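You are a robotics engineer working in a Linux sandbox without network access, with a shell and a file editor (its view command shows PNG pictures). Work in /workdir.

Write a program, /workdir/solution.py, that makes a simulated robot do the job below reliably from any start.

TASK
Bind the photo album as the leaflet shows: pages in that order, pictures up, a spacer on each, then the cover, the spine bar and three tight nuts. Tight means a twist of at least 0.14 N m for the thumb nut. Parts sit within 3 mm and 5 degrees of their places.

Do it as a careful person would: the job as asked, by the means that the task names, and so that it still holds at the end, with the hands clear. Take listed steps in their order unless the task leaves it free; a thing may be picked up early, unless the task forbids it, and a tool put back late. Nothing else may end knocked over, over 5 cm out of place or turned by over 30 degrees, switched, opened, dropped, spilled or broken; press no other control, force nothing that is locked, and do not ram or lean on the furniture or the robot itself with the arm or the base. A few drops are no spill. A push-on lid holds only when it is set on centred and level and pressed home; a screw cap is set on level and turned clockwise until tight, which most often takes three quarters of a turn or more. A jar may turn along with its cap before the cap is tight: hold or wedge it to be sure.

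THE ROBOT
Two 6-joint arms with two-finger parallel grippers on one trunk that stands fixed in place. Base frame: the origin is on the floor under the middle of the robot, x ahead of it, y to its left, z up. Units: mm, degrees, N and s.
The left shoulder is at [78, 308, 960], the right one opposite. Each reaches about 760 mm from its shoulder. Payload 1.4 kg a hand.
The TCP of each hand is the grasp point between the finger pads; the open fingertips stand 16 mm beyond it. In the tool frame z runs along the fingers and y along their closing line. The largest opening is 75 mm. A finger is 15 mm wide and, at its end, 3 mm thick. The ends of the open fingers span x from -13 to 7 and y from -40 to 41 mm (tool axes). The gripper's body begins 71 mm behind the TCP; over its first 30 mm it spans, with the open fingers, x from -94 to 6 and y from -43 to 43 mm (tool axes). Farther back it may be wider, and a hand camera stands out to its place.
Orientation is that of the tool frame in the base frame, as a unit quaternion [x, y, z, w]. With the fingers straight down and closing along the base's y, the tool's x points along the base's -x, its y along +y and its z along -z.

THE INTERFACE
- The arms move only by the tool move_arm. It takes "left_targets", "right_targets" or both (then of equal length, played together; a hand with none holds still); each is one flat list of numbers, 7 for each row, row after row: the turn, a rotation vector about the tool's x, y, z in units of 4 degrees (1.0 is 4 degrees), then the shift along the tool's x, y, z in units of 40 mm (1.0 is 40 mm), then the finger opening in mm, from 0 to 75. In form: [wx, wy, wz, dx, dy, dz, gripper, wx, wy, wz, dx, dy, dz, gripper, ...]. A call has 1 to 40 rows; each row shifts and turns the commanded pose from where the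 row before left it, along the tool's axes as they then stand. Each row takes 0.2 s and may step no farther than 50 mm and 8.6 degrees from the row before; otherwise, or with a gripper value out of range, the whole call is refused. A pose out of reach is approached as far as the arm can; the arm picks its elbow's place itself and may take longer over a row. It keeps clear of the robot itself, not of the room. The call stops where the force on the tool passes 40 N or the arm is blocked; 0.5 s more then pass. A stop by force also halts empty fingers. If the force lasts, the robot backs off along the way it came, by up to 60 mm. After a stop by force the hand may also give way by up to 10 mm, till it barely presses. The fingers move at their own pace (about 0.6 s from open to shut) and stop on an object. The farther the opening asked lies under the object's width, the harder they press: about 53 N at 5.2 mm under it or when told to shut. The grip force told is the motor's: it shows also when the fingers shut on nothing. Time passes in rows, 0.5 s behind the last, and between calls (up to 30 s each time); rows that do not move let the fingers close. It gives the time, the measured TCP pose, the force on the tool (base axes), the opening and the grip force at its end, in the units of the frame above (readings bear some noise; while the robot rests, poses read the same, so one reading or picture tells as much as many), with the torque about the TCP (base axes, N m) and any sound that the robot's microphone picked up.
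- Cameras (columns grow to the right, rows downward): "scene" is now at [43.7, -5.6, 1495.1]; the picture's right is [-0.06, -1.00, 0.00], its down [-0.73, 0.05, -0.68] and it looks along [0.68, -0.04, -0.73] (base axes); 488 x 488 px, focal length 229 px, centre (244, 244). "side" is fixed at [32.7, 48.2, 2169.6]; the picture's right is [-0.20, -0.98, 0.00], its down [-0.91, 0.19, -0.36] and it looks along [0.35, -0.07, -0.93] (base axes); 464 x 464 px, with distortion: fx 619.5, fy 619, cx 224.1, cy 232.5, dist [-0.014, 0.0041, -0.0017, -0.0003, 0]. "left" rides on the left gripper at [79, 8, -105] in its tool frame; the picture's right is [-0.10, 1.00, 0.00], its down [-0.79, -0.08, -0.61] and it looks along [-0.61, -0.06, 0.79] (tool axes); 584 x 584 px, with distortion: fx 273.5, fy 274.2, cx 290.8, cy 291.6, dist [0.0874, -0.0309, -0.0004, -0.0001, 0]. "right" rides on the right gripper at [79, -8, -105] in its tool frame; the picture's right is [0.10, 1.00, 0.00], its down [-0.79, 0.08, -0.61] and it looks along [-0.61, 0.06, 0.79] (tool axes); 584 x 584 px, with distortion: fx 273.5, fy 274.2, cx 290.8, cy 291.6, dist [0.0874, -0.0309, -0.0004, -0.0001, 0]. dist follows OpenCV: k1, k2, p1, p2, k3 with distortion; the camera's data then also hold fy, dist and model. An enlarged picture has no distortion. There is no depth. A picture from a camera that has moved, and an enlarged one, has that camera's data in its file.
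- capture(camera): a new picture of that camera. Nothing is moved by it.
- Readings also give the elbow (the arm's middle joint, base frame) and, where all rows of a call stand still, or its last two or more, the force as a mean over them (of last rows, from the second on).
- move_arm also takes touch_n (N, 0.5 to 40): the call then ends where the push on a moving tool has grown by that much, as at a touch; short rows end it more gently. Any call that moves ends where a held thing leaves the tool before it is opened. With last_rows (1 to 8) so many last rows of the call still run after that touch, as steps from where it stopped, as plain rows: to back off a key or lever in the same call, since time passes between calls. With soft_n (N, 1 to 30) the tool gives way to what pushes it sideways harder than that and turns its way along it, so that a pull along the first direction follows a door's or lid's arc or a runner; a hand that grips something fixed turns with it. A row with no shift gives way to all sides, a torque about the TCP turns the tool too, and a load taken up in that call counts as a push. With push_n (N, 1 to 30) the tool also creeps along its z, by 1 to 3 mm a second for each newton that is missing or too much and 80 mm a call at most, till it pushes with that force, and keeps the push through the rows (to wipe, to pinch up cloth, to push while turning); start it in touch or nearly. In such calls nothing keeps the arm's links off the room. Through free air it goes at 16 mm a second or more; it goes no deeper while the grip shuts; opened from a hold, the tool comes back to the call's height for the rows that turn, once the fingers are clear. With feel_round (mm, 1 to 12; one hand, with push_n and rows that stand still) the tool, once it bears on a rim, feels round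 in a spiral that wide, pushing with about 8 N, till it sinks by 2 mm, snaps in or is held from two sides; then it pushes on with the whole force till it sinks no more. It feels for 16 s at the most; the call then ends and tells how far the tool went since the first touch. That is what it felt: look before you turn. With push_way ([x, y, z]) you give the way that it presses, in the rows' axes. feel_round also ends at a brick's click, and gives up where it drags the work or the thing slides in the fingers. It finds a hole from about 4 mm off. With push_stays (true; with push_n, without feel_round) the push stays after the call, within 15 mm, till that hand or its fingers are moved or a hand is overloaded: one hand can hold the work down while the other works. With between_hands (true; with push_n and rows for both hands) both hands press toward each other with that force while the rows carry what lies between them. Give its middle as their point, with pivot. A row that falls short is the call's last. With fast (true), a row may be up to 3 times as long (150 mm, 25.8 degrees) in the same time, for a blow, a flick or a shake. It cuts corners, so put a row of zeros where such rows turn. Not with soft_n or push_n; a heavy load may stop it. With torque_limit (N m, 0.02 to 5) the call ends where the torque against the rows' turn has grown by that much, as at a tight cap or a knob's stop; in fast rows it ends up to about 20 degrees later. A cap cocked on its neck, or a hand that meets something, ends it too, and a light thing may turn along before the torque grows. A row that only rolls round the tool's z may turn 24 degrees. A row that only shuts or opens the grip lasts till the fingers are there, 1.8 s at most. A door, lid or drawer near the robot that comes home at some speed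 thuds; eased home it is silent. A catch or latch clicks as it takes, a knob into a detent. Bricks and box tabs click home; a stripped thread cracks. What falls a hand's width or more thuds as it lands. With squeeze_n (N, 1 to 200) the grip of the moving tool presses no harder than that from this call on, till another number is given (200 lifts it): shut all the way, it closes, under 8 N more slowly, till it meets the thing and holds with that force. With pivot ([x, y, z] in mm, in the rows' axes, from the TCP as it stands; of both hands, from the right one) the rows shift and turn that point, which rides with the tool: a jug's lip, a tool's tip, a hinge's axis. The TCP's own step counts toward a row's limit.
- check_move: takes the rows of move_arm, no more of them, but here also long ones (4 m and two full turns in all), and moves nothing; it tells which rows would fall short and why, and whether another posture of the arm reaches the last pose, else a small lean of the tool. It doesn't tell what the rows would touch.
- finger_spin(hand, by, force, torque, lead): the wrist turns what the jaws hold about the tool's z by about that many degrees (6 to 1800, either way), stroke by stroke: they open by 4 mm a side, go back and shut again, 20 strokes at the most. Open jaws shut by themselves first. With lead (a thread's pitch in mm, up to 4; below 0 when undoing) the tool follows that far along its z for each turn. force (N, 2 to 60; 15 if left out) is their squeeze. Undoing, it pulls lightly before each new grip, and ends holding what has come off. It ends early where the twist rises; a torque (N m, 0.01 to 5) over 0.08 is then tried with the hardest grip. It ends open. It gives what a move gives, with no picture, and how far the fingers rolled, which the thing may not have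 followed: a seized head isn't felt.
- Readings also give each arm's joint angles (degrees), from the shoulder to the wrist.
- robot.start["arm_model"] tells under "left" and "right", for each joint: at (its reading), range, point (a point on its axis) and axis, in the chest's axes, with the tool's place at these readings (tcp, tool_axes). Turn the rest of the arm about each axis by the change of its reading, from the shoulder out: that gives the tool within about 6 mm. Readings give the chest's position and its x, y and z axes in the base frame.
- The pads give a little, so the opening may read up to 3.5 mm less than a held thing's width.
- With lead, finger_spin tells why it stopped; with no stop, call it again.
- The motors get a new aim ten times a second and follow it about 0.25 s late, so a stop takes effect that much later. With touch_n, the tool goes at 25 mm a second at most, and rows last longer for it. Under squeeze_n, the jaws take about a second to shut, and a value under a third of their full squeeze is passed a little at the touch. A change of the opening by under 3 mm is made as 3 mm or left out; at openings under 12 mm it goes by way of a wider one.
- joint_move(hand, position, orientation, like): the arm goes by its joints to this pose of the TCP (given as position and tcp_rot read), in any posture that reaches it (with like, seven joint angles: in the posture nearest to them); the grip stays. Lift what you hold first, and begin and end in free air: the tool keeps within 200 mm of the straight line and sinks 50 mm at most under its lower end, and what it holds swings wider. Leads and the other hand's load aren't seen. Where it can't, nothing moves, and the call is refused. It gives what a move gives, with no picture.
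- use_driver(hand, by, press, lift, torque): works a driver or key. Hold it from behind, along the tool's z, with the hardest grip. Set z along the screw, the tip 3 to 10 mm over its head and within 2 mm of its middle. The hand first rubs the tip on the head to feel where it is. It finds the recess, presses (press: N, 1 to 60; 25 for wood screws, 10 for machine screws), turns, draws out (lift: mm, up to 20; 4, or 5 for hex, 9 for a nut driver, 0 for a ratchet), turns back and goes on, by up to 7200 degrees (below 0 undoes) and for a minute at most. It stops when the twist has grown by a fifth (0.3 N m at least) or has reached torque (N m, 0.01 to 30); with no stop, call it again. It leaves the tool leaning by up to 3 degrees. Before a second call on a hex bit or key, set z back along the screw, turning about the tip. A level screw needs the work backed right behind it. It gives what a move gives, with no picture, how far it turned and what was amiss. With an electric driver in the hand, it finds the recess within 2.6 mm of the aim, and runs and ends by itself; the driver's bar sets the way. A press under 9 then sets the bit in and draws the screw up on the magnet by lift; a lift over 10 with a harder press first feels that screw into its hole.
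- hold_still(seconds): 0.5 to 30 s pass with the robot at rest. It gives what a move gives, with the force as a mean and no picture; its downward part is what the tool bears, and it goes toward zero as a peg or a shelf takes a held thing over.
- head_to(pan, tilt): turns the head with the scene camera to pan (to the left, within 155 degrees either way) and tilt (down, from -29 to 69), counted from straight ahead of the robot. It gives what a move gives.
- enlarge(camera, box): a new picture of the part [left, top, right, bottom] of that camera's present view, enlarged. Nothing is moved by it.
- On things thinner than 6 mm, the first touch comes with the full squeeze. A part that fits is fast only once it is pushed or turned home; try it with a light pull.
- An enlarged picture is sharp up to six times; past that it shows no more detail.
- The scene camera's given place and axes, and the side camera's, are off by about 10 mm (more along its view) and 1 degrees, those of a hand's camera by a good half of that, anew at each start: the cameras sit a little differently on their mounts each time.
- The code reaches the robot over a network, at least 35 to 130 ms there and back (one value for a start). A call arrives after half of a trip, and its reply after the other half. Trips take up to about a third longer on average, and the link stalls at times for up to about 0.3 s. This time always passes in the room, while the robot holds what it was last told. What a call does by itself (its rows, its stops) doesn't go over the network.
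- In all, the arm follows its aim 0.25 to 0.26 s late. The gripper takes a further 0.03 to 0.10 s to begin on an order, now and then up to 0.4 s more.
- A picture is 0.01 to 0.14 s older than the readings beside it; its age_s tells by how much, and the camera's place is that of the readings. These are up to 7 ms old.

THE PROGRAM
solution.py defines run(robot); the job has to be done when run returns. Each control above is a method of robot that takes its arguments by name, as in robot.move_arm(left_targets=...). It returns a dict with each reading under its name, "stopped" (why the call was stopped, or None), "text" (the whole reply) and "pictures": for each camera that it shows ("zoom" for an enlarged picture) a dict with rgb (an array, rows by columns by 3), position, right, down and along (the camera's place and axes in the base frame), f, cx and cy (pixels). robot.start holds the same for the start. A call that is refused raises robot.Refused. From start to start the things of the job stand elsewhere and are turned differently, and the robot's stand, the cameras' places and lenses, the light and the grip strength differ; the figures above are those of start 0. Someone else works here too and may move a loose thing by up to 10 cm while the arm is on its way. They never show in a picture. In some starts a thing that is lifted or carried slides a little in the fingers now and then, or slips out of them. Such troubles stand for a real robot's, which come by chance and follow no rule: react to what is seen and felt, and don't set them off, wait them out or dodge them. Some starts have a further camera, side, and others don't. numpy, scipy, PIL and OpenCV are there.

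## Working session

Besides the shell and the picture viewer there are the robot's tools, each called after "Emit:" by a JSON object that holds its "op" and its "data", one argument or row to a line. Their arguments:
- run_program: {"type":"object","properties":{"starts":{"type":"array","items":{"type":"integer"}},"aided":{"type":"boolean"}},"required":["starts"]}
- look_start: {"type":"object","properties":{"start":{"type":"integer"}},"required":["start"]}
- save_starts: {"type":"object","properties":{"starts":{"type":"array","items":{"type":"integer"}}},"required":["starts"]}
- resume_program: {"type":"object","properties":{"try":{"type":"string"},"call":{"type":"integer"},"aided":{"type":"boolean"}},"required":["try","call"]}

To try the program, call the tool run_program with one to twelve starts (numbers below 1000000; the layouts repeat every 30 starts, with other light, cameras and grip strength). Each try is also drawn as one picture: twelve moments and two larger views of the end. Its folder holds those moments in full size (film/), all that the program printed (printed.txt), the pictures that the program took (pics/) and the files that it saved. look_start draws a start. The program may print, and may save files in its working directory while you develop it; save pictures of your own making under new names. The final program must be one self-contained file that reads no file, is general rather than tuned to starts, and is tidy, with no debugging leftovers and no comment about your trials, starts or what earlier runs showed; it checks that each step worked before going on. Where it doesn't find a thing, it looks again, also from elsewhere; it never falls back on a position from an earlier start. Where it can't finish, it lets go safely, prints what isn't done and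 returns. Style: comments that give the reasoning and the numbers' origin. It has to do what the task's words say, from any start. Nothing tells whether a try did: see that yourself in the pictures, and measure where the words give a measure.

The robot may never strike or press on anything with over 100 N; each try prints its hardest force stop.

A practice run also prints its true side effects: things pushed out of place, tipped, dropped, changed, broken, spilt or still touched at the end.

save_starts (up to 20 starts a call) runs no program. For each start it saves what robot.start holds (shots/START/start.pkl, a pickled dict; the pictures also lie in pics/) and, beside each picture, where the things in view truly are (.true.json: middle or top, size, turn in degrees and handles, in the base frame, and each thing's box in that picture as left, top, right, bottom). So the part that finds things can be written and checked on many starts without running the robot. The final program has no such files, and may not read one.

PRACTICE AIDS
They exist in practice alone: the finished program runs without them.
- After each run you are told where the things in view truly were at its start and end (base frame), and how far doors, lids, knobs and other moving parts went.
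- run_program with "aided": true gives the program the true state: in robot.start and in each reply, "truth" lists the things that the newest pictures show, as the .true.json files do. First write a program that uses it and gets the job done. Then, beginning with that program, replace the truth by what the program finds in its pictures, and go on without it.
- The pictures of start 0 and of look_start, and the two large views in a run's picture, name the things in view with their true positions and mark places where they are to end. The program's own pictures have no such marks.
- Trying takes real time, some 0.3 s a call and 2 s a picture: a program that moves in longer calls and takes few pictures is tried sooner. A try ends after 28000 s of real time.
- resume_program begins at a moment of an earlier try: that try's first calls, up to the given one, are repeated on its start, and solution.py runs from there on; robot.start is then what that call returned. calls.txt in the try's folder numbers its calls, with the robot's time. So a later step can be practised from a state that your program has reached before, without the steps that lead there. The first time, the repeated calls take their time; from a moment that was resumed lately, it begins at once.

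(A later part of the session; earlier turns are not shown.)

Emit:
{"op": "run_program", "data": {
  "starts": [5],
  "aided": true
}}

```text
start 5: the program ran to its end; ended at 2 s after 11 calls; force stops 0; side effects: none; picture: runs/003_start5/film.png
truly, at the start (base frame, mm): purple album page middle [520.0, -195.0, 824.0], turned 90.0 degrees; spacer strip middle [530.0, 223.0, 756.0], turned -90.0 degrees; blue album page middle [520.0, -297.0, 824.0], turned 90.0 degrees; spacer strip middle [530.0, 267.0, 756.0], turned -90.0 degrees; green album page middle [520.0, -127.0, 824.0], turned 90.0 degrees; spacer strip middle [530.0, 311.0, 756.0], turned -90.0 degrees; yellow album page middle [520.0, -263.0, 824.0], turned 90.0 degrees; spacer strip middle [530.0, 355.0, 756.0], turned -90.0 degrees; orange album page middle [520.0, -331.0, 824.0], turned 90.0 degrees; spacer strip middle [530.0, 399.0, 756.0], turned -90.0 degrees; red album page middle [520.0, -161.0, 824.0], turned 90.0 degrees; spacer strip middle [530.0, 443.0, 756.0], turned -90.0 degrees; album front cover middle [520.0, -230.0, 818.0], turned 90.0 degrees; spine bar middle [530.0, 487.0, 758.0], turned -90.0 degrees; thumb nut middle [342.0, 192.0, 747.0], turned -139.0 degrees; thumb nut middle [397.0, 110.0, 747.0], turned 34.0 degrees
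truly, at the end (base frame, mm): purple album page middle [520.0, -195.0, 824.0], turned 90.0 degrees; spacer strip middle [530.0, 223.0, 756.0], turned -90.0 degrees; blue album page middle [520.0, -297.0, 824.0], turned 90.0 degrees; spacer strip middle [530.0, 267.0, 756.0], turned -90.0 degrees; green album page middle [520.0, -127.0, 824.0], turned 90.0 degrees; spacer strip middle [530.0, 311.0, 756.0], turned -90.0 degrees; yellow album page middle [520.0, -263.0, 824.0], turned 90.0 degrees; spacer strip middle [530.0, 355.0, 756.0], turned -90.0 degrees; orange album page middle [520.0, -331.0, 824.0], turned 90.0 degrees; spacer strip middle [530.0, 399.0, 756.0], turned -90.0 degrees; red album page middle [520.0, -161.0, 824.0], turned 90.0 degrees; spacer strip middle [530.0, 443.0, 756.0], turned -90.0 degrees; album front cover middle [520.0, -230.0, 818.0], turned 90.0 degrees; spine bar middle [530.0, 487.0, 758.0], turned -90.0 degrees; thumb nut middle [342.0, 192.0, 747.0], turned -139.0 degrees; thumb nut middle [397.0, 110.0, 747.0], turned 34.0 degrees
-159.2, 'age_s': 0.025, 'rgb': (488, 488, 3)}
6.10 times; it has an f, cx and cy of its own
dict_keys(['stopped', 'text', '6.10 times; it has an f, cx and cy of its own', 'truth', 'pictures'])
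[{'name': 'purple album page', 'centre': [520.0, -195.0, 824.0], 'size': [153.0, 170.0, 5.0], 'yaw': 90.0, 'tilt': 91, 'foot_top_z': [748.0, 901.0]}, {'name': 'spacer strip', 'centre': [530.0, 223.0, 756.0], 'size': [22.0, 170.0, 3.0], 'yaw': -90.0, 'tilt': 0, 'foot_top_z': [755.0, 758.0]}, {'name': 'blue album page', 'centre': [520.0, -297.0, 824.0], 'size': [153.0, 170.0, 5.0], 'yaw': 90.0, 'tilt': 91, 'foot_top_z': [748.0, 901.0]}, {'name': 'spacer strip', 'centre': [530.0, 267.0, 756.0], 'size': [22.0, 170.0, 3.0], 'yaw': -90.0, 'tilt': 0, 'foot_top_z': [755.0, 758.0]}, {'name': 'green album page', 'centre': [520.0, -127.0, 824.0], 'size': [153.0, 170.0, 5.0], 'yaw': 90.0, 'tilt': 91, 'foot_top_z': [748.0, 901.0]}, {'name': 'spacer strip', 'centre': [530.0, 311.0, 756.0], 'size': [22.0, 170.0, 3.0], 'yaw': -90.0, 'tilt': 0, 'foot_top_z': [755.0, 758.0]}, {'name': 'yellow album page', 'centre': [520.0, -263.0, 824.0], 'size': [153.0, 170.0, 5.0], 'yaw': 90.0, 'tilt': 91, 'foot_top_z': [748.0, 901.0]}, {'name': 'spacer strip', 'centre': [530.0, 355.0, 756.0], 'size': [22.0, 170.0, 3.0], 'yaw': -90.0, 'tilt': 0, 'foot_top_z': [755.0, 758.0]}, {'name': 'orange album page', 'centre': [520.0, -331.0, 824.0], 'size': [153.0, 170.0, 5.0], 'yaw': 90.0, 'tilt': 91, 'foot_top_z': [748.0, 901.0]}, {'name': 'spacer strip', 'centre': [530.0, 399.0, 756.0], 'size': [22.0, 170.0, 3.0], 'yaw': -90.0, 'tilt': 0, 'foot_top_z': [755.0, 758.0]}, {'name': 'red album page', 'centre': [520.0, -161.0, 824.0], 'size': [153.0, 170.0, 5.0], 'yaw': 90.0, 'tilt': 91, 'foot_top_z': [748.0, 901.0]}, {'name': 'spacer strip', 'centre': [530.0, 443.0, 756.0], 'size': [22.0, 170.0, 3.0], 'yaw': -90.0, 'tilt': 0, 'foot_top_z': [755.0, 758.0]}, {'name': 'album front cover', 'centre': [520.0, -230.0, 818.0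], 'size': [140.0, 170.0, 5.0], 'yaw': 90.0, 'tilt': 90, 'foot_top_z': [748.0, 888.0]}, {'name': 'spine bar', 'centre': [530.0, 487.0, 758.0], 'size': [22.0, 170.0, 6.0], 'yaw': -90.0, 'tilt': 0, 'foot_top_z': [755.0, 761.0]}, {'name': 'thumb nut', 'centre': [342.0, 192.0, 747.0], 'size': [20.0, 20.0, 14.0], 'yaw': -139.0, 'tilt': 0, 'foot_top_z': [740.0, 754.0]}, {'name': 'thumb nut', 'centre': [397.0, 110.0, 747.0], 'size': [20.0, 20.0, 14.0], 'yaw': 34.0, 'tilt': 0, 'foot_top_z': [740.0, 754.0]}]
```

```bash
cd /workdir; ls -R runs/003_start5; head -c 2500 runs/003_start5/printed.txt; cat runs/003_start5/calls.txt
```

```text
runs/003_start5:
calls.txt
film
film.png
pics
printed.txt
solution.py

runs/003_start5/film:
00_0s.png
01_0s.png
02_0s.png
03_1s.png
04_1s.png
05_1s.png
06_1s.png
07_1s.png
08_1s.png
09_2s.png
10_2s.png
11_2s.png

runs/003_start5/pics:
000_left.json
000_left.png
000_right.json
000_right.png
000_scene.json
000_scene.png
000_side.json
000_side.png
002_scene.json
002_scene.png
003_zoom.json
003_zoom.png
004_zoom.json
004_zoom.png
005_zoom.json
005_zoom.png
006_zoom.json
006_zoom.png
007_zoom.json
007_zoom.png
008_zoom.json
008_zoom.png
009_zoom.json
009_zoom.png
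010_zoom.json
010_zoom.png
011_zoom.json
011_zoom.png
clock: 1.2
left_position: [254.4, 470.8, 986.5]
left_tcp_rot: [-0.001, 1.0, 0.006, -0.002]
left_contact_force: [0.4, -0.8, -1.0]
left_torque: [0.04, -0.01, -0.01]
left_opening: 74.9
left_grip_force: 0.1
left_joint angles: [-35.2, 4.4, 0.0, 98.6, 76.7, 90.7, -35.1]
left_elbow: [93.1, 323.1, 1222.8]
right_position: [268.7, -455.2, 986.8]
right_tcp_rot: [0.001, 1.0, -0.007, -0.003]
right_contact_force: [0.0, -0.9, -0.3]
right_torque: [-0.04, 0.01, -0.01]
right_opening: 74.9
right_grip_force: 0.0
right_joint angles: [-31.1, 5.1, 0.0, 97.8, 76.9, 90.8, -31.1]
right_elbow: [96.8, -323.1, 1223.0]
chest position: [-0.1, -0.2, 960.0]
chest axes: [[1.0, 0.0, 0.0], [0.0, 1.0, 0.0], [0.0, 0.0, 1.0]]
head pan, tilt: [0.1, 49.9] []
{'position': array([4.0800e+01, 1.0000e-01, 1.4906e+03]), 'right': array([ 0.0016, -1.    ,  0.    ]), 'down': array([-0.7654, -0.0012, -0.6436]), 'along': array([ 0.6436,  0.001 , -0.7654]), 'f': 967.0, 'cx': 294.8, 'cy': 356.2, 'age_s': 0.028, 'rgb': (488, 488, 3)}
{'position': array([4.0800e+01, 1.0000e-01, 1.4906e+03]), 'right': array([ 0.0016, -1.    ,  0.    ]), 'down': array([-0.7654, -0.0012, -0.6436]), 'along': array([ 0.6436,  0.001 , -0.7654]), 'f': 1934.0, 'cx': 455.5, 'cy': 515.7, 'age_s': 0.021, 'rgb': (488, 488, 3)}
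{'position': array([4.0800e+01, 1.0000e-01, 1.4906e+03]), 'right': array([ 0.0016, -1.    ,  0.    ]), 'down': array([-0.7654, -0.0012, -0.6436]), 'along': array([ 0.6436,  0.001 , -0.7654]), 'f': 1934.0, 'cx': 241.6, 'cy': 515.7, 'age_s': 0.038, 'rgb': (488, 488, 3)}
{'position': array([4.0800e+01, 1.0000e-01, 1.4906e+03]), 'right': array([ 0.0016, -1.    ,  0.    ]), 'down': array([-0.7654, -0.0012, -0.6436]), 'along': array([ 0.6436,  0.001 , -0.7654]), 'f': 1934.0, 'cx': 441.6, 'cy': 395.3, 'age_s': 0.021, 'rgb': (488, 488, 3)}
{'position': array([4.0800e+01, 1.0000e-01, 1.4906e+03]), 'right': array([ 0.0016, -1.    ,  0.    ]), 'down': array([-0.7654, -0.0012, -0.6436]), 'along': array([ 0.6436,  0.001 , -0.7654]), 'f': 1934.0, 'cx': 241.6, 'cy': 395.3, 'age_s': 0.015, 'rgb': (488, 488, 3)}
{'position': array([4.0800e+01, 1.0000e-01, 1.4906e+03]), 'right': array([ 0.0016, -1.    ,  0.    ]), 'down': array([-0.7654, -0.0012, -0.6436]), 'along': array([ 0.6436,  0.001 , -0.7654]), 'f': 1450.5, 'cx': 326.4, 'cy': 71.4, 'age_s': 0.021, 'rgb': (488, 488, 3)}
{'position': array([4.0800e+01, 1.0000e-01, 1.4906e+03]), 'right': array([ 0.0016, -1.    ,  0.    ]), 'down': array([-0.7654, -0.0012, -0.6436]), 'along': arra1 1.2 s head_to
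2 1.2 s capture
3 1.3 s enlarge
4 1.3 s enlarge
5 1.4 s enlarge
6 1.4 s enlarge
7 1.5 s enlarge
8 1.5 s enlarge
9 1.6 s enlarge
10 1.6 s enlarge
11 1.7 s enlarge
```

View /workdir/runs/003_start5/film.png

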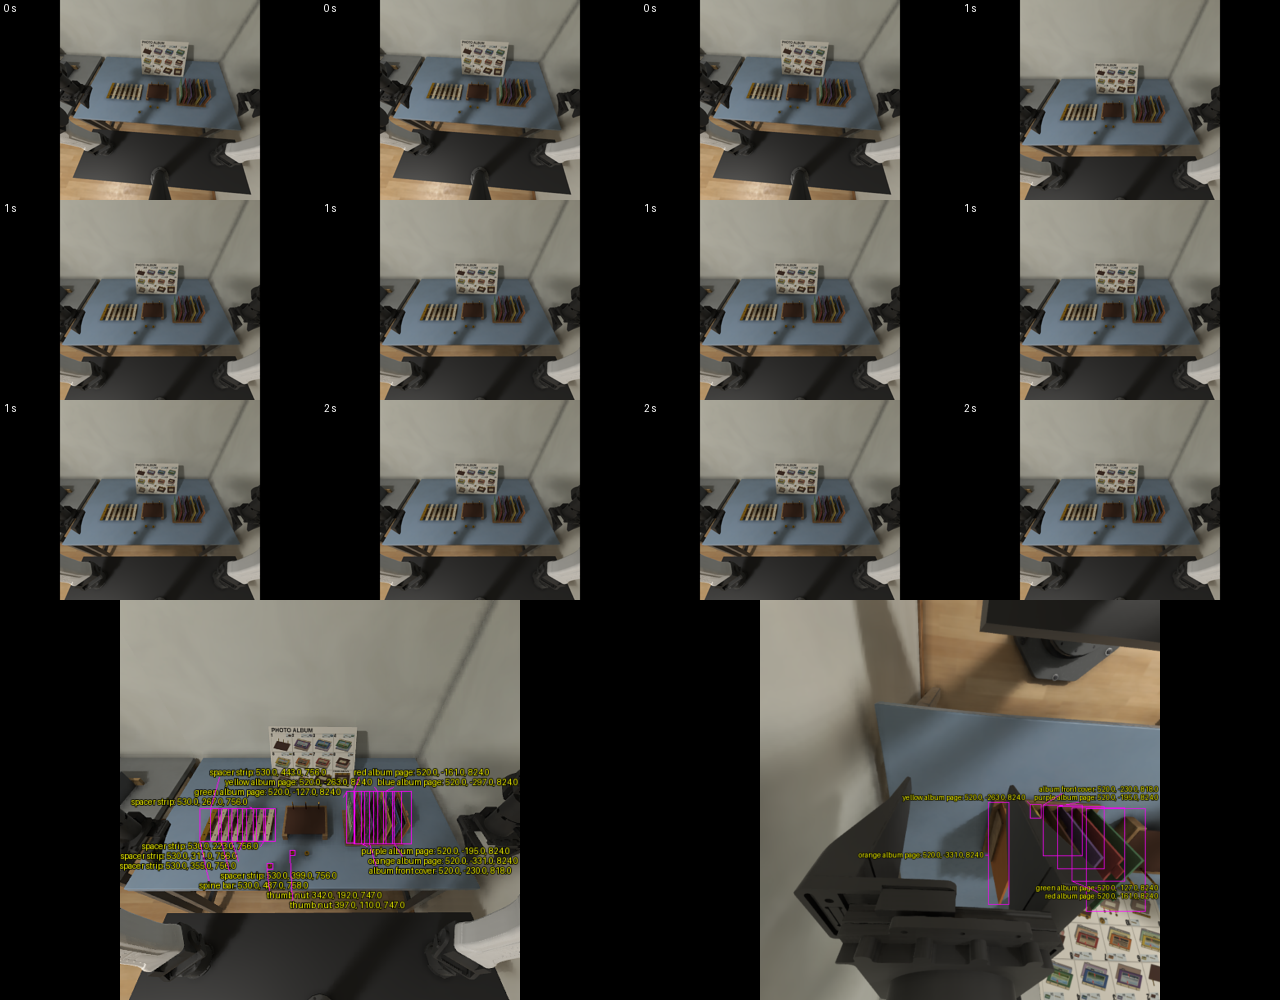

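```bash
cd /workdir; cat > mont.py <<'E'
import sys
from PIL import Image, ImageDraw
# usage: mont.py out cols size files...
out,cols,size=sys.argv[1],int(sys.argv[2]),int(sys.argv[3]); F=sys.argv[4:]
rows=(len(F)+cols-1)//cols
W=Image.new('RGB',(cols*size,rows*size))
for k,f in enumerate(F):
    im=Image.open(f).convert('RGB'); s=size/max(im.size)
    im=im.resize((int(im.width*s),int(im.height*s)),Image.LANCZOS)
    ImageDraw.Draw(im).text((3,3),f.split('/')[-1],fill=(255,255,0))
    W.paste(im,((k%cols)*size,(k//cols)*size))
W.save(out)
E
P=runs/003_start5/pics; python3 mont.py v/a.png 2 700 $P/00[4567]_zoom.png;  python3 mont.py v/b.png 2 700 $P/00[89]_zoom.png $P/01[01]_zoom.png
```

```text
(no output)
```

View /workdir/v/a.png

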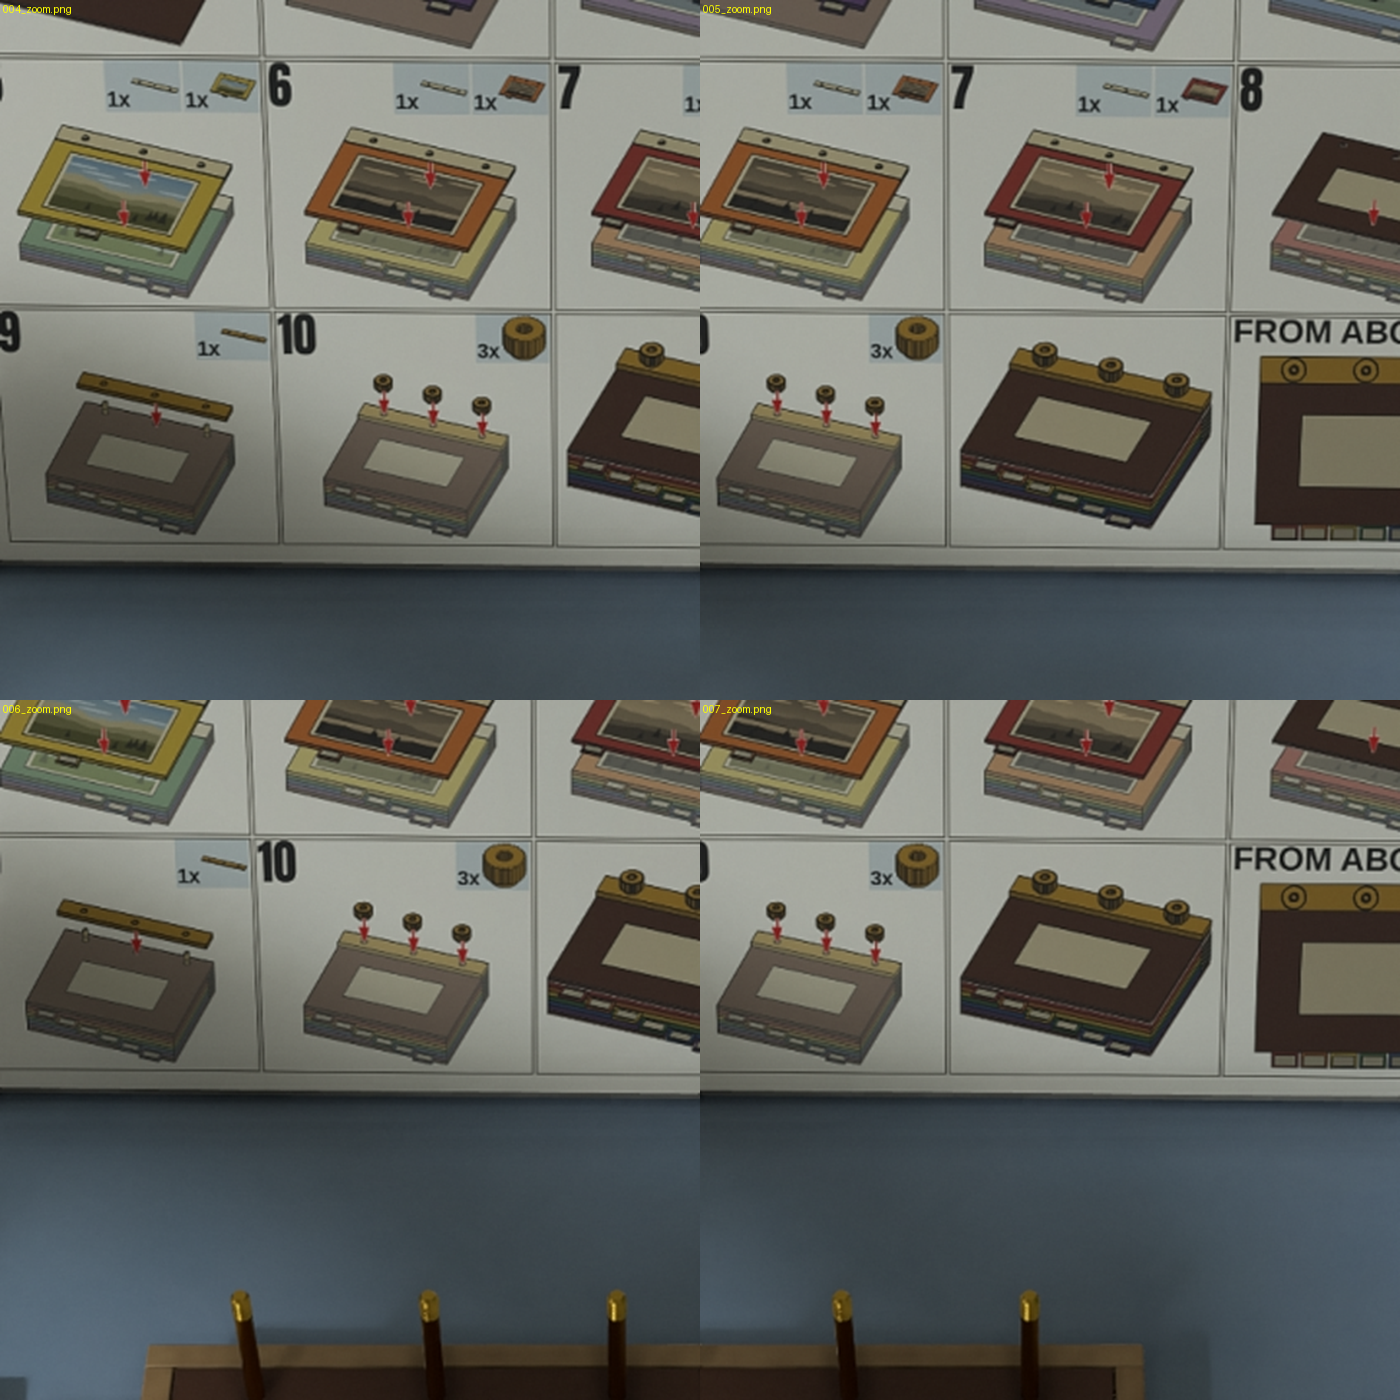

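View /workdir/v/b.png

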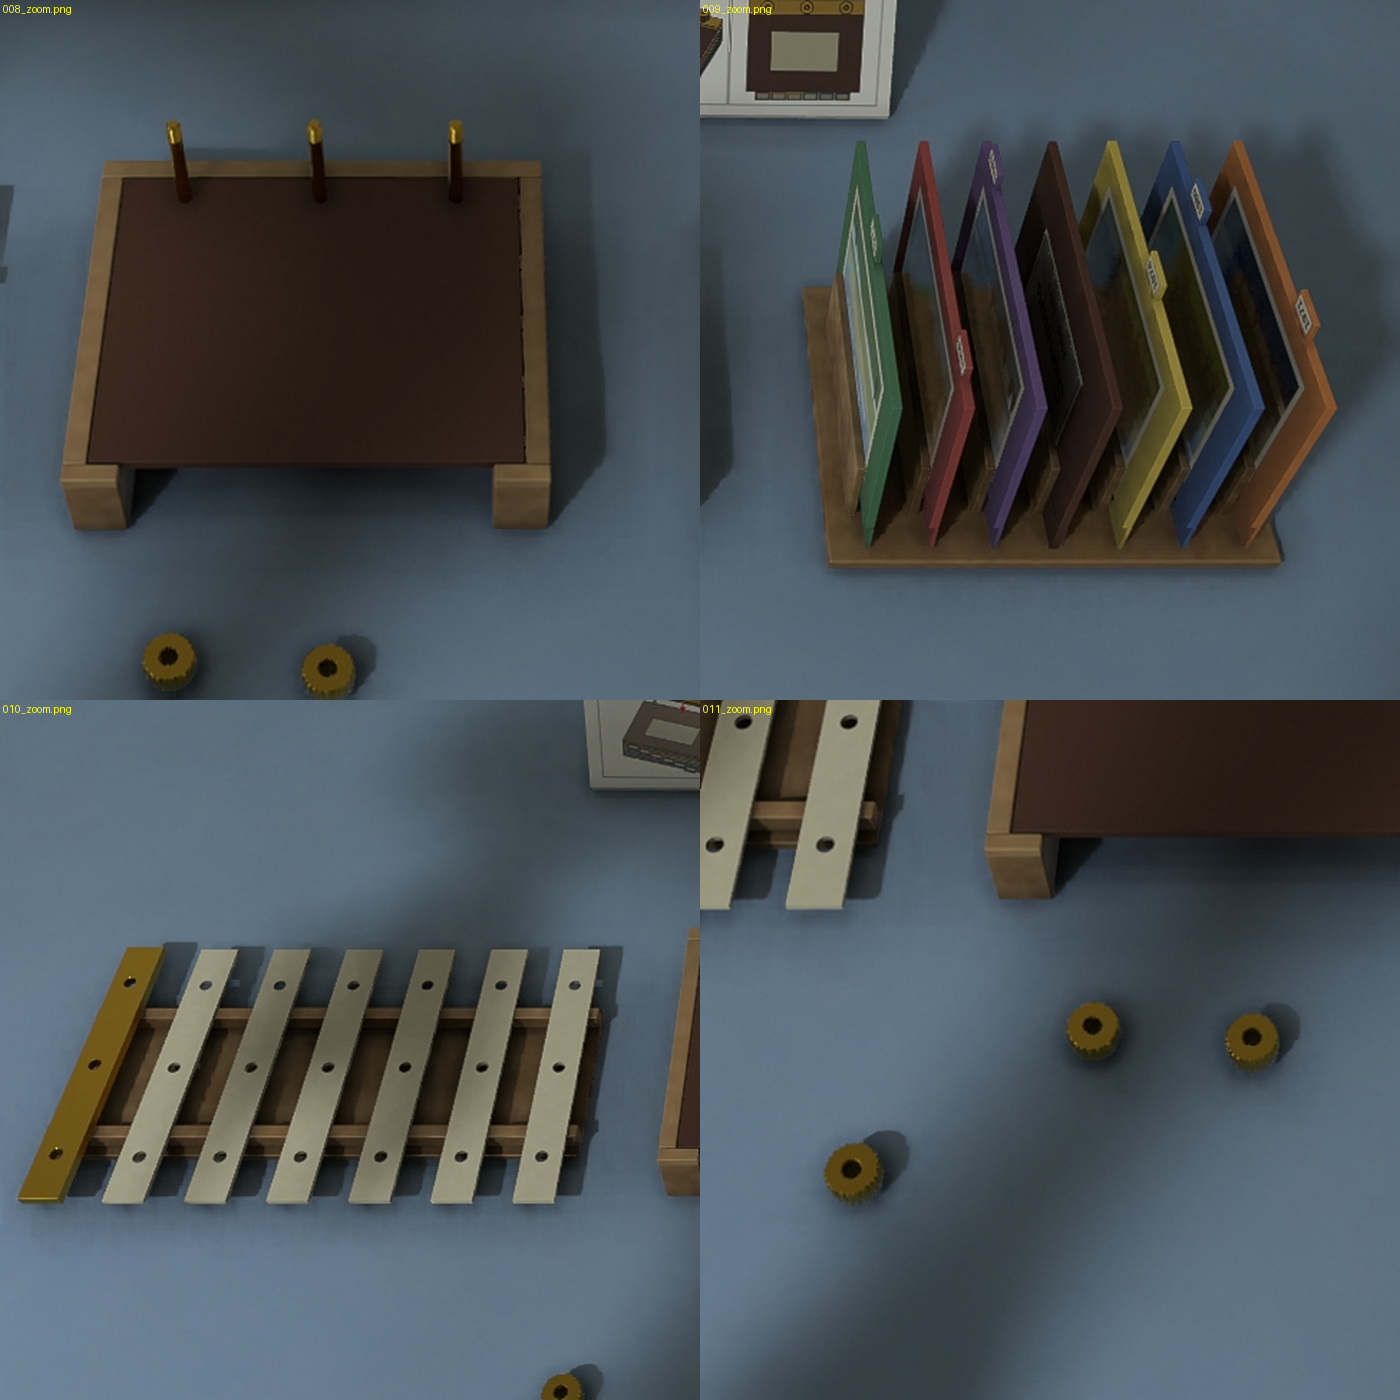

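```bash
cd /workdir; P=runs/003_start5/pics; python3 mont.py v/a.png 1 1000 $P/003_zoom.png; cat > t.py <<'E'
from PIL import Image
import pickle,json,numpy as np
W=Image.new('RGB',(250*8,200*5))
for i in range(40):
    s=pickle.load(open(f'shots/{i}/start.pkl','rb'))
    p=s['pictures']['side'] if 'side' in s['pictures'] else s['pictures']['scene']
    th=json.load(open(f'shots/{i}/pics/000_scene.true.json'))['things']
    c=[t['centre'] for t in th if 'cover' in t['name']][0]
    X=np.array([c[0]+290,c[1]+280,850.])
    d=X-p['position']; u=p['cx']+p['f']*d@p['right']/(d@p['along']); v=p['cy']+p['f']*d@p['down']/(d@p['along'])
    W.paste(Image.fromarray(p['rgb']).crop((u-125,v-100,u+125,v+100)),((i%8)*250,(i//8)*200))
    if 'side' not in s['pictures']: print(i,'no side')
W.save('v/b.png')
E
python3 t.py
```

```text
(no output)
```

View /workdir/v/a.png

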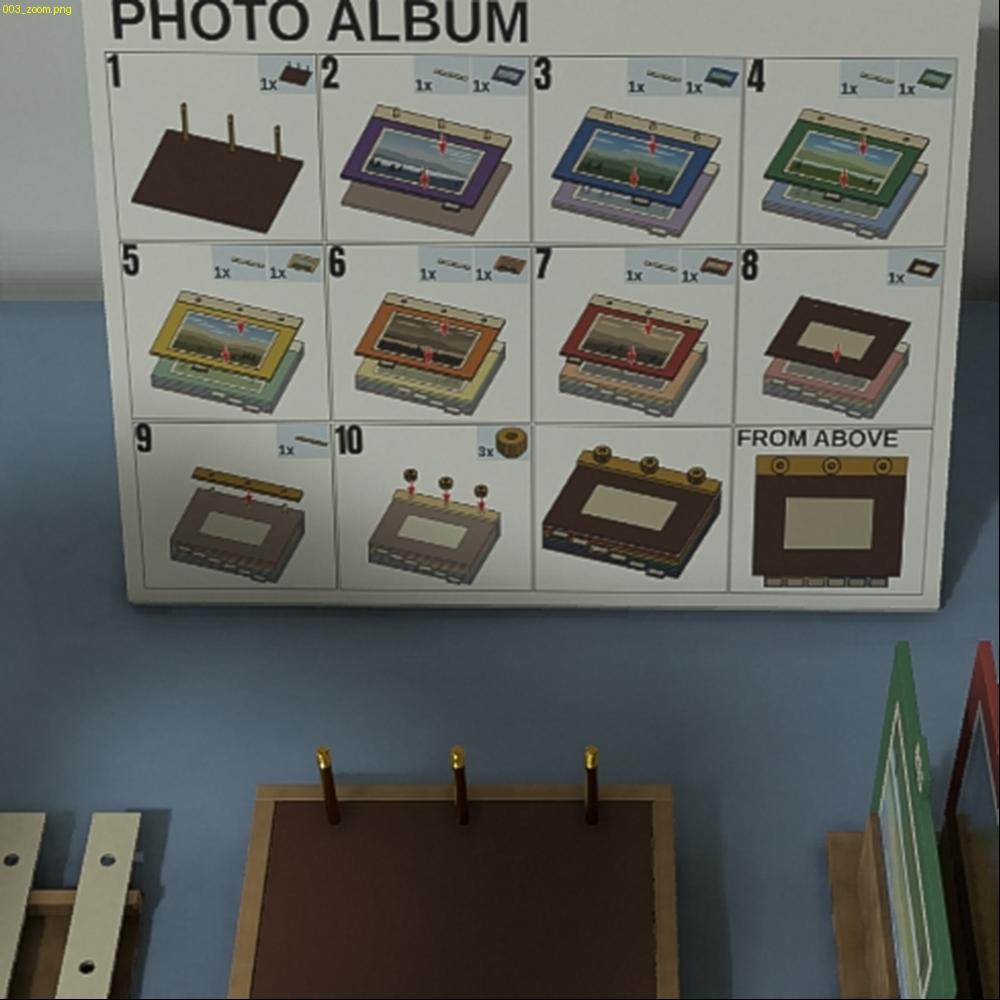

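View /workdir/v/b.png

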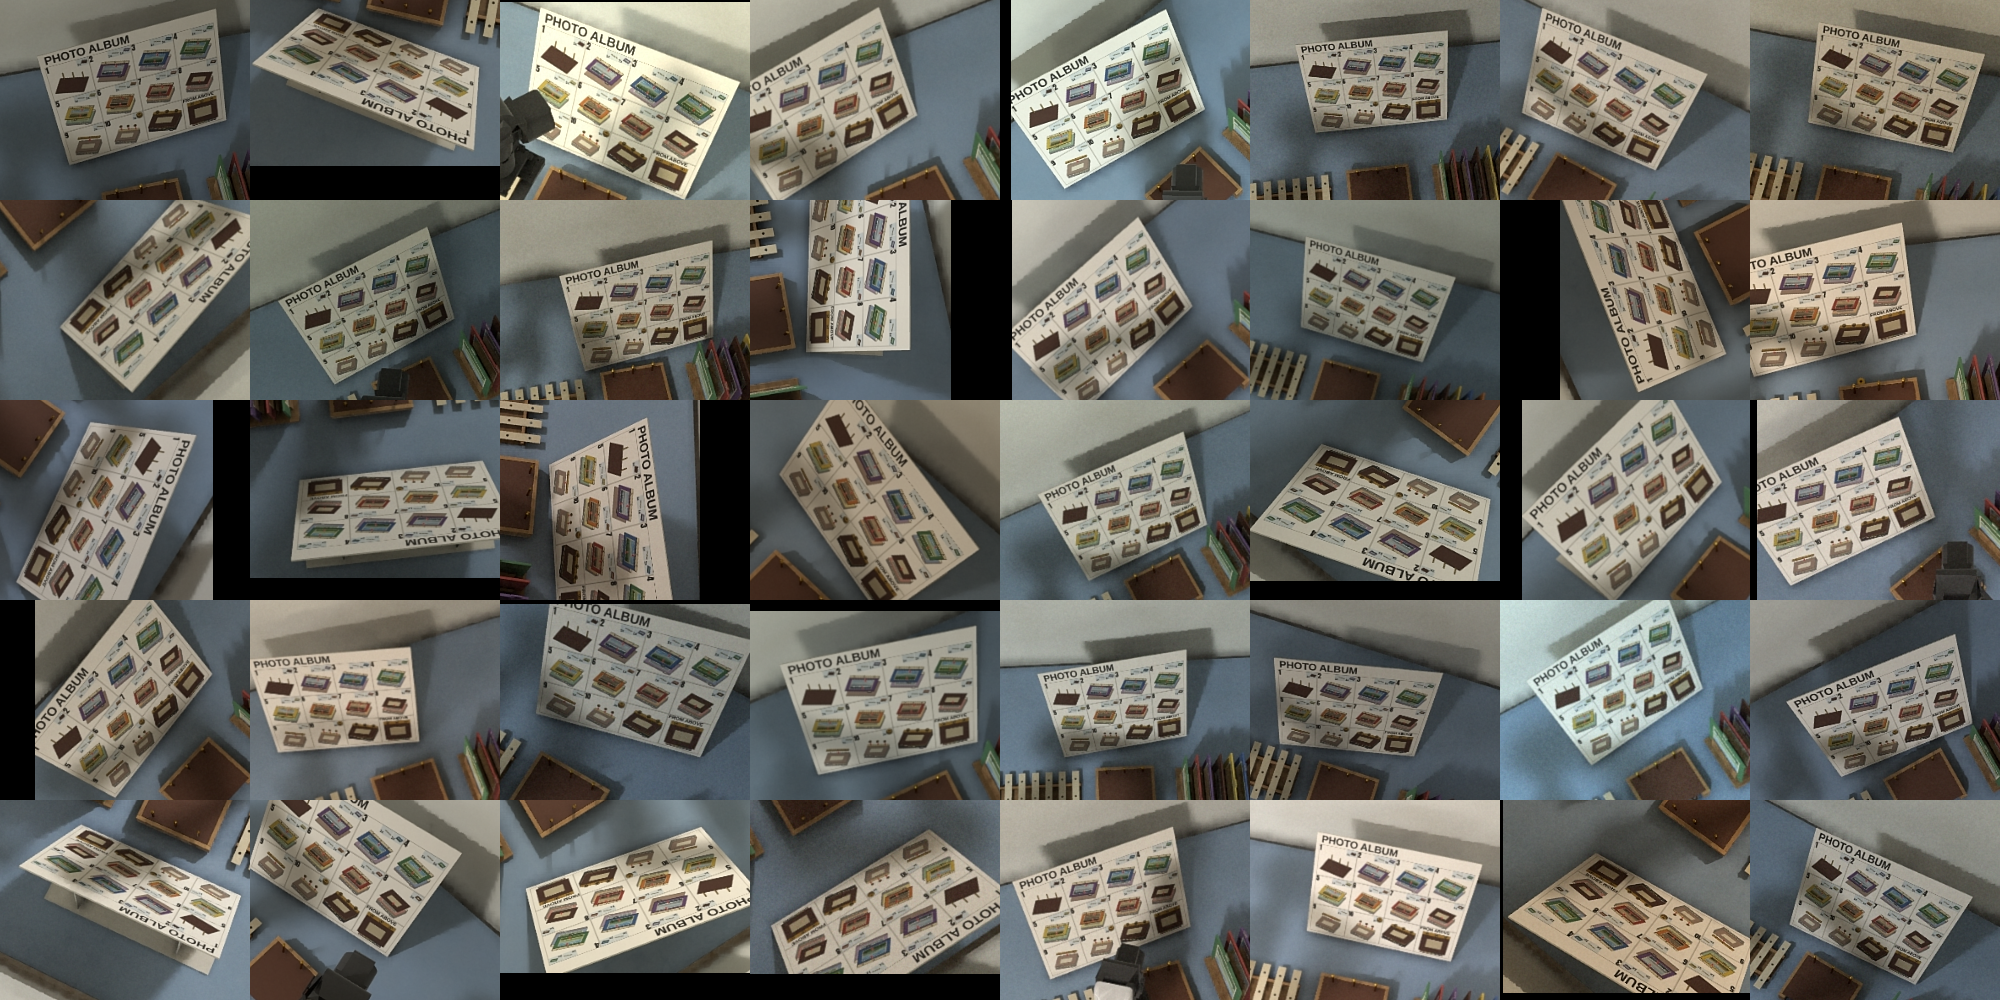

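```bash
cd /workdir; cat > kin.py <<'E'
import numpy as np, pickle
from scipy.spatial.transform import Rotation as Rot
from scipy.optimize import least_squares
class Kin:
    def __init__(s,m,chest=(0,0,960)):
        k=[0,1,3,4,5,6]
        s.at=np.array(m['at'])[k]; s.rng=np.array(m['range'])[k]
        s.pt=np.array(m['point'])[k]+chest; s.ax=np.array(m['axis'])[k]; s.ax/=np.linalg.norm(s.ax,axis=1)[:,None]
        s.tcp=np.array(m['tcp'])+chest; s.R=Rot.from_matrix(np.array(m['tool_axes']).T).as_matrix()
    def fk(s,q,pts=False):
        R=np.eye(3); t=np.zeros(3); P=[]
        for i in range(6):
            P.append(R@s.pt[i]+t)
            Ri=Rot.from_rotvec(s.ax[i]*np.radians(q[i]-s.at[i])).as_matrix()
            t=R@(s.pt[i]-Ri@s.pt[i])+t; R=R@Ri
        if pts: return np.array(P)
        return R@s.tcp+t,R@s.R
    def ik(s,p,R,q0=None):
        q0=s.at if q0 is None else q0
        def f(q):
            a,B=s.fk(q); return np.r_[a-p,200*Rot.from_matrix(B@R.T).as_rotvec()]
        r=least_squares(f,np.clip(q0,s.rng[:,0]+.1,s.rng[:,1]-.1),bounds=(s.rng[:,0],s.rng[:,1]))
        return r.x,np.linalg.norm(r.fun)
def frame(z,y):
    z=np.array(z,float);z/=np.linalg.norm(z);y=np.array(y,float);y-=z*(y@z);y/=np.linalg.norm(y)
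    return np.c_[np.cross(y,z),y,z]
if __name__=='__main__':
    np.set_printoptions(precision=0,suppress=True,linewidth=160)
    m=pickle.load(open('shots/0/start.pkl','rb'))['arm_model']
    K={h:Kin(m[h]) for h in m}
    for X,Y in [(420,-100),(420,0),(420,50),(520,-50),(520,100),(470,100)]:
        print('jig',X,Y)
        for tilt in (0,12):
          for sgn in (1,-1):
            t=np.radians(tilt)
            R=frame([np.cos(t),0,-np.sin(t)],[0,0,sgn])
            for z in (800,860):
                q,e=K['right'].ik(np.array([X-55,Y,z+tilt*2]),R,np.array([45,40,80,-60,45,-90*sgn]))
                print('  page tilt',tilt,'sgn',sgn,z,q,round(e,1),K['right'].fk(q,True)[2:4].ravel())
        for h in K:
            for sgn in (1,-1):
                q,e=K[h].ik(np.array([X+60,Y,840]),frame([0,0,-1],[sgn,0,0]))
                print('  down',h,sgn,q,round(e,1))
E
python3 kin.py
```

```text
jig 420 -100
  page tilt 0 sgn 1 800 [   3.  118.    2.  -88.    2. -118.] 495.9 [ 313. -288.  836.  555. -277.  766.]
  page tilt 0 sgn 1 860 [   2.  112.    2.  -88.    2. -118.] 487.8 [ 325. -289.  863.  573. -279.  819.]
  page tilt 0 sgn -1 800 [ 62.  57. 139. -88. 154. -73.] 32.4 [ 175.  -87. 1103.  169.  -98.  851.]
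  page tilt 0 sgn -1 860 [ 61.  44. 146. -88. 152. -79.] 22.2 [ 159. -121. 1149.  166. -108.  897.]
  page tilt 12 sgn 1 800 [   4.  118.    2.  -88.    2. -118.] 471.8 [ 312. -281.  836.  554. -263.  766.]
  page tilt 12 sgn 1 860 [   4.   35.  118.  -88.    2. -118.] 519.6 [ 232. -289. 1175.  394. -279.  982.]
  page tilt 12 sgn -1 800 [ 60.  47. 146. -81. 148. -70.] 0.0 [ 168. -115. 1140.  168. -115.  887.]
  page tilt 12 sgn -1 860 [ 60.  29. 150. -66. 148. -70.] 0.0 [ 135. -172. 1191.  168. -115.  947.]
  down left 1 [ 47.  77.  14.  77.  90. -45.] 56.1
  down left -1 [ 38.  77.  14.  84.  87. 118.] 43.3
  down right 1 [ 20.  45.  75.  61.  90. 110.] 0.0
  down right -1 [ 30.  55.  56.  69.  90. -60.] 0.0
jig 420 0
  page tilt 0 sgn 1 800 [  15.  118.    2.  -88.    2. -118.] 496.8 [ 305. -236.  836.  539. -176.  766.]
  page tilt 0 sgn 1 860 [  14.  112.    2.  -88.    2. -118.] 489.0 [ 316. -235.  859.  556. -173.  812.]
  page tilt 0 sgn -1 800 [ 68.  66. 118. -88. 159. -84.] 9.1 [ 158.  -57. 1066.  172.  -20.  817.]
  page tilt 0 sgn -1 860 [ 68.  55. 124. -88. 158. -88.] 2.6 [ 149.  -80. 1110.  171.  -24.  865.]
  page tilt 12 sgn 1 800 [  16.  118.    2.  -88.    2. -118.] 469.9 [ 303. -231.  836.  536. -164.  766.]
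  page tilt 12 sgn 1 860 [  16.  111.    2.  -88.    2. -118.] 463.6 [ 317. -229.  865.  557. -162.  824.]
  page tilt 12 sgn -1 800 [ 68.  50. 124. -55. 155. -63.] 0.0 [ 144.  -96. 1131.  178.  -16.  895.]
  page tilt 12 sgn -1 860 [ 68.  37. 126. -44. 155. -63.] 0.0 [ 128. -135. 1171.  178.  -16.  955.]
  down left 1 [ 39.  77.  14.  87.  90. -51.] 13.3
  down left -1 [ 31.  57.  52.  71.  89. 118.] 10.0
  down right 1 [ 31.  57.  52.  71.  89. 118.] 10.1
  down right -1 [ 39.  77.  14.  87.  90. -51.] 13.2
jig 420 50
  page tilt 0 sgn 1 800 [  19.  118.    2.  -88.    2. -118.] 497.7 [ 299. -216.  836.  527. -135.  766.]
  page tilt 0 sgn 1 860 [  19.  113.    2.  -88.    2. -118.] 490.0 [ 309. -213.  858.  543. -131.  810.]
  page tilt 0 sgn -1 800 [ 71.  72. 105. -87. 161. -90.] 0.0 [ 150.  -44. 1042.  174.   24.  800.]
  page tilt 0 sgn -1 860 [ 71.  60. 112. -81. 161. -90.] 0.0 [ 142.  -66. 1093.  174.   24.  860.]
  page tilt 12 sgn 1 800 [  21.  118.    2.  -88.    2. -118.] 469.7 [ 297. -210.  836.  523. -125.  766.]
  page tilt 12 sgn 1 860 [  20.  111.    2.  -88.    2. -118.] 463.5 [ 309. -207.  864.  542. -121.  821.]
  page tilt 12 sgn -1 800 [ 70.  53. 111. -42. 157. -60.] 0.0 [ 139.  -82. 1117.  181.   35.  898.]
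  page tilt 12 sgn -1 860 [ 70.  43. 113. -33. 157. -60.] 0.0 [ 127. -113. 1155.  181.   35.  958.]
  down left 1 [ 35.  66.  35.  79.  90. -55.] 0.0
  down left -1 [ 26.  49.  66.  65.  90. 116.] 0.0
  down right 1 [ 34.  75.  16.  88.  88. 118.] 24.4
  down right -1 [ 43.  77.  14.  82.  90. -48.] 34.0
jig 520 -50
  page tilt 0 sgn 1 800 [   4.  118.    2.  -88.    2. -118.] 462.3 [ 313. -282.  836.  554. -264.  766.]
  page tilt 0 sgn 1 860 [   4.  111.    2.  -88.    2. -118.] 452.3 [ 326. -282.  865.  574. -265.  824.]
  page tilt 0 sgn -1 800 [ 51.  67. 116. -88. 142. -86.] 11.3 [ 225.  -95. 1064.  255.  -58.  816.]
  page tilt 0 sgn -1 860 [ 51.  56. 122. -88. 141. -89.] 1.7 [ 211. -114. 1106.  252.  -63.  863.]
  page tilt 12 sgn 1 800 [   5.  117.    2.  -88.    2. -118.] 436.0 [ 314. -276.  840.  556. -253.  773.]
  page tilt 12 sgn 1 860 [   5.  110.    2.  -88.    2. -118.] 427.0 [ 327. -277.  871.  576. -255.  836.]
  page tilt 12 sgn -1 800 [ 51.  53. 122. -66. 139. -76.] 0.0 [ 206. -123. 1121.  258.  -60.  882.]
  page tilt 12 sgn -1 860 [ 51.  40. 125. -56. 139. -76.] 0.0 [ 180. -154. 1163.  258.  -60.  942.]
  down left 1 [ 37.  78.  14.  70.  90. -55.] 81.5
  down left -1 [ 30.  78.  14.  77.  89. 118.] 52.0
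  down right 1 [ 22.  77.  14.  84.  90. 112.] 23.0
  down right -1 [ 30.  77.  14.  79.  90. -62.] 47.2
jig 520 100
  page tilt 0 sgn 1 800 [  18.  118.    2.  -88.    2. -118.] 481.0 [ 301. -223.  836.  532. -150.  766.]
  page tilt 0 sgn 1 860 [  17.  112.    2.  -88.    2. -118.] 471.6 [ 313. -220.  862.  550. -146.  818.]
  page tilt 0 sgn -1 800 [ 62.  81.  77. -67. 152. -90.] 0.0 [ 193.  -53. 1003.  264.   79.  800.]
  page tilt 0 sgn -1 860 [ 62.  69.  84. -64. 152. -90.] 0.0 [ 187.  -65. 1053.  264.   79.  860.]
  page tilt 12 sgn 1 800 [  19.  117.    2.  -88.    2. -118.] 452.4 [ 302. -218.  840.  532. -140.  773.]
  page tilt 12 sgn 1 860 [  18.  111.    2.  -88.    2. -118.] 444.3 [ 313. -216.  866.  550. -137.  827.]
  page tilt 12 sgn -1 800 [ 61.  66.  83. -35. 149. -69.] 0.0 [ 185.  -71. 1068.  270.   85.  889.]
  page tilt 12 sgn -1 860 [ 61.  57.  86. -28. 149. -69.] 0.0 [ 175.  -89. 1105.  270.   85.  949.]
  down left 1 [ 25.  77.  14.  82.  90. -66.] 32.9
  down left -1 [ 17.  77.  14.  87.  90. 107.] 12.9
  down right 1 [ 33.  79.  14.  72.  89. 118.] 72.6
  down right -1 [ 41.  79.  14.  65.  90. -53.] 101.0
jig 470 100
  page tilt 0 sgn 1 800 [  21.  118.    2.  -88.    2. -118.] 488.9 [ 297. -211.  836.  524. -126.  766.]
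  page tilt 0 sgn 1 860 [  20.  112.    2.  -88.    2. -118.] 480.4 [ 308. -208.  860.  540. -122.  814.]
  page tilt 0 sgn -1 800 [ 67.  78.  85. -73. 157. -90.] 0.0 [ 169.  -44. 1016.  220.   76.  800.]
  page tilt 0 sgn -1 860 [ 67.  66.  92. -68. 157. -90.] 0.0 [ 163.  -59. 1065.  220.   76.  860.]
  page tilt 12 sgn 1 800 [  22.  118.    2.  -88.    2. -118.] 460.2 [ 296. -207.  837.  521. -117.  766.]
  page tilt 12 sgn 1 860 [  21.  111.    2.  -88.    2. -118.] 453.0 [ 308. -203.  865.  540. -113.  823.]
  page tilt 12 sgn -1 800 [ 67.  62.  91. -35. 154. -64.] 0.0 [ 161.  -68. 1084.  226.   84.  893.]
  page tilt 12 sgn -1 860 [ 67.  53.  93. -27. 154. -64.] 0.0 [ 151.  -89. 1121.  226.   84.  953.]
  down left 1 [ 27.  76.  15.  88.  90. -63.] 4.8
  down left -1 [ 18.  58.  50.  72.  90. 108.] 0.0
  down right 1 [ 35.  78.  14.  78.  88. 118.] 53.3
  down right -1 [ 44.  78.  14.  71.  90. -49.] 78.0
```

```bash
cd /workdir; cat > t.py <<'E'
import json,numpy as np
np.set_printoptions(precision=1,suppress=True)
def cam(f): 
    p=json.load(open(f)); return {k:np.array(v) for k,v in p.items()}
def at(p,u,v,z,s=488/700):
    d=p['along']+p['right']*(u*s-p['cx'])/p['f']+p['down']*(v*s-p['cy'])/p['f']
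    return p['position']+d*(z-p['position'][2])/d[2]
P='runs/003_start5/pics/'
c=cam(P+'010_zoom.json')
for uv in [(575,285),(558,368),(541,457),(206,286),(174,368),(139,457)]: print('hole',at(c,*uv,758))
c=cam(P+'008_zoom.json')
for z in (740,760,770,780,790):
    print(z,[at(c,*uv,z) for uv in [(123,178),(520,178),(88,463),(525,463),(184,198),(319,198),(456,198)]])
print([at(c,*uv,740) for uv in [(75,530),(125,530),(493,528),(548,528)]])
for z in (800,810,820,830,840):
    print(z,[at(c,*uv,z) for uv in [(173,125),(315,125),(456,125)]])
print(at(c,168,656,754),at(c,328,666,754))
E
python3 t.py
```

```text
hole [578.3 228.  758. ]
hole [519.3 228.2 758. ]
hole [461.3 227.7 758. ]
hole [577.2 448.9 758. ]
hole [518.9 448.7 758. ]
hole [460.9 448.6 758. ]
740 [array([626.5, 158.9, 740. ]), array([626.8, -22.7, 740. ]), array([477.9, 157.2, 740. ]), array([478.2, -22.6, 740. ]), array([615.1, 130. , 740. ]), array([615.2,  68.7, 740. ]), array([615.3,   6.5, 740. ])]
760 [array([610.9, 154.7, 760. ]), array([611.2, -22.1, 760. ]), array([466.2, 153. , 760. ]), array([466.5, -22. , 760. ]), array([599.8, 126.5, 760. ]), array([599.9,  66.9, 760. ]), array([600. ,   6.4, 760. ])]
770 [array([603.1, 152.5, 770. ]), array([603.4, -21.8, 770. ]), array([460.4, 150.9, 770. ]), array([460.7, -21.7, 770. ]), array([592.1, 124.8, 770. ]), array([592.2,  66. , 770. ]), array([592.3,   6.3, 770. ])]
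780 [array([595.3, 150.4, 780. ]), array([595.6, -21.5, 780. ]), array([454.6, 148.8, 780. ]), array([454.9, -21.4, 780. ]), array([584.5, 123. , 780. ]), array([584.6,  65. , 780. ]), array([584.7,   6.2, 780. ])]
790 [array([587.5, 148.3, 790. ]), array([587.8, -21.2, 790. ]), array([448.8, 146.7, 790. ]), array([449. , -21.1, 790. ]), array([576.8, 121.3, 790. ]), array([576.9,  64.1, 790. ]), array([577. ,   6.1, 790. ])]
[array([447.2, 158.7, 740. ]), array([447.2, 138.7, 740. ]), array([448.3,  -9.2, 740. ]), array([448.4, -31.4, 740. ])]
800 [array([608.6, 127.8, 800. ]), array([608.7,  66.8, 800. ]), array([608.8,   6.2, 800. ])]
810 [array([600.4, 126. , 810. ]), array([600.5,  65.8, 810. ]), array([600.6,   6.1, 810. ])]
820 [array([592.2, 124.1, 820. ]), array([592.3,  64.9, 820. ]), array([592.4,   6. , 820. ])]
830 [array([584. , 122.3, 830. ]), array([584. ,  63.9, 830. ]), array([584.1,   6. , 830. ])]
840 [array([575.7, 120.4, 840. ]), array([575.8,  63. , 840. ]), array([575.9,   5.9, 840. ])]
[386.6 114.1 754. ] [382.7  53.4 754. ]
```

```bash
cd /workdir; cat > solution.py <<'E'
import numpy as np, time
from scipy.spatial.transform import Rotation as Rot
np.set_printoptions(precision=2,suppress=True,linewidth=200)
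def pose(r,h): return np.array(r[h+'_position']),Rot.from_quat(r[h+'_tcp_rot']).as_matrix()
def run(robot):
    h='right'
    r=robot.start
    def show(tag,r):
        p,R=pose(r,h); print(tag,r['clock'],p,np.degrees(Rot.from_matrix(R@R0.T).as_rotvec()),r[h+'_contact_force'],r[h+'_joint angles'],r['stopped'],list(r.get('pictures',{})))
    p0,R0=pose(r,h); show('start',r)
    for i in range(3):
        r=robot.move_arm(right_targets=[0,0,0,0,0,0,75]); show('zero',r)
    print(r['text'])
    r=robot.move_arm(right_targets=[0,0,0,-1,1,0,75]*5); show('big',r)
    r=robot.hold_still(seconds=1); show('hold',r)
    r=robot.move_arm(right_targets=[0,0,0,0,0,0,75]); show('zero',r)
    for ax in range(3):
        for sg in (1,-1):
            for i in range(8):
                row=[0,0,0,0,0,0,75]; row[3+ax]=sg/40
                r=robot.move_arm(right_targets=row); show(f'ax{ax} {sg}',r)
    print(robot.check_move(right_targets=[0,0,0,-8,0,0,75]))
E
```

```text
(no output)
```

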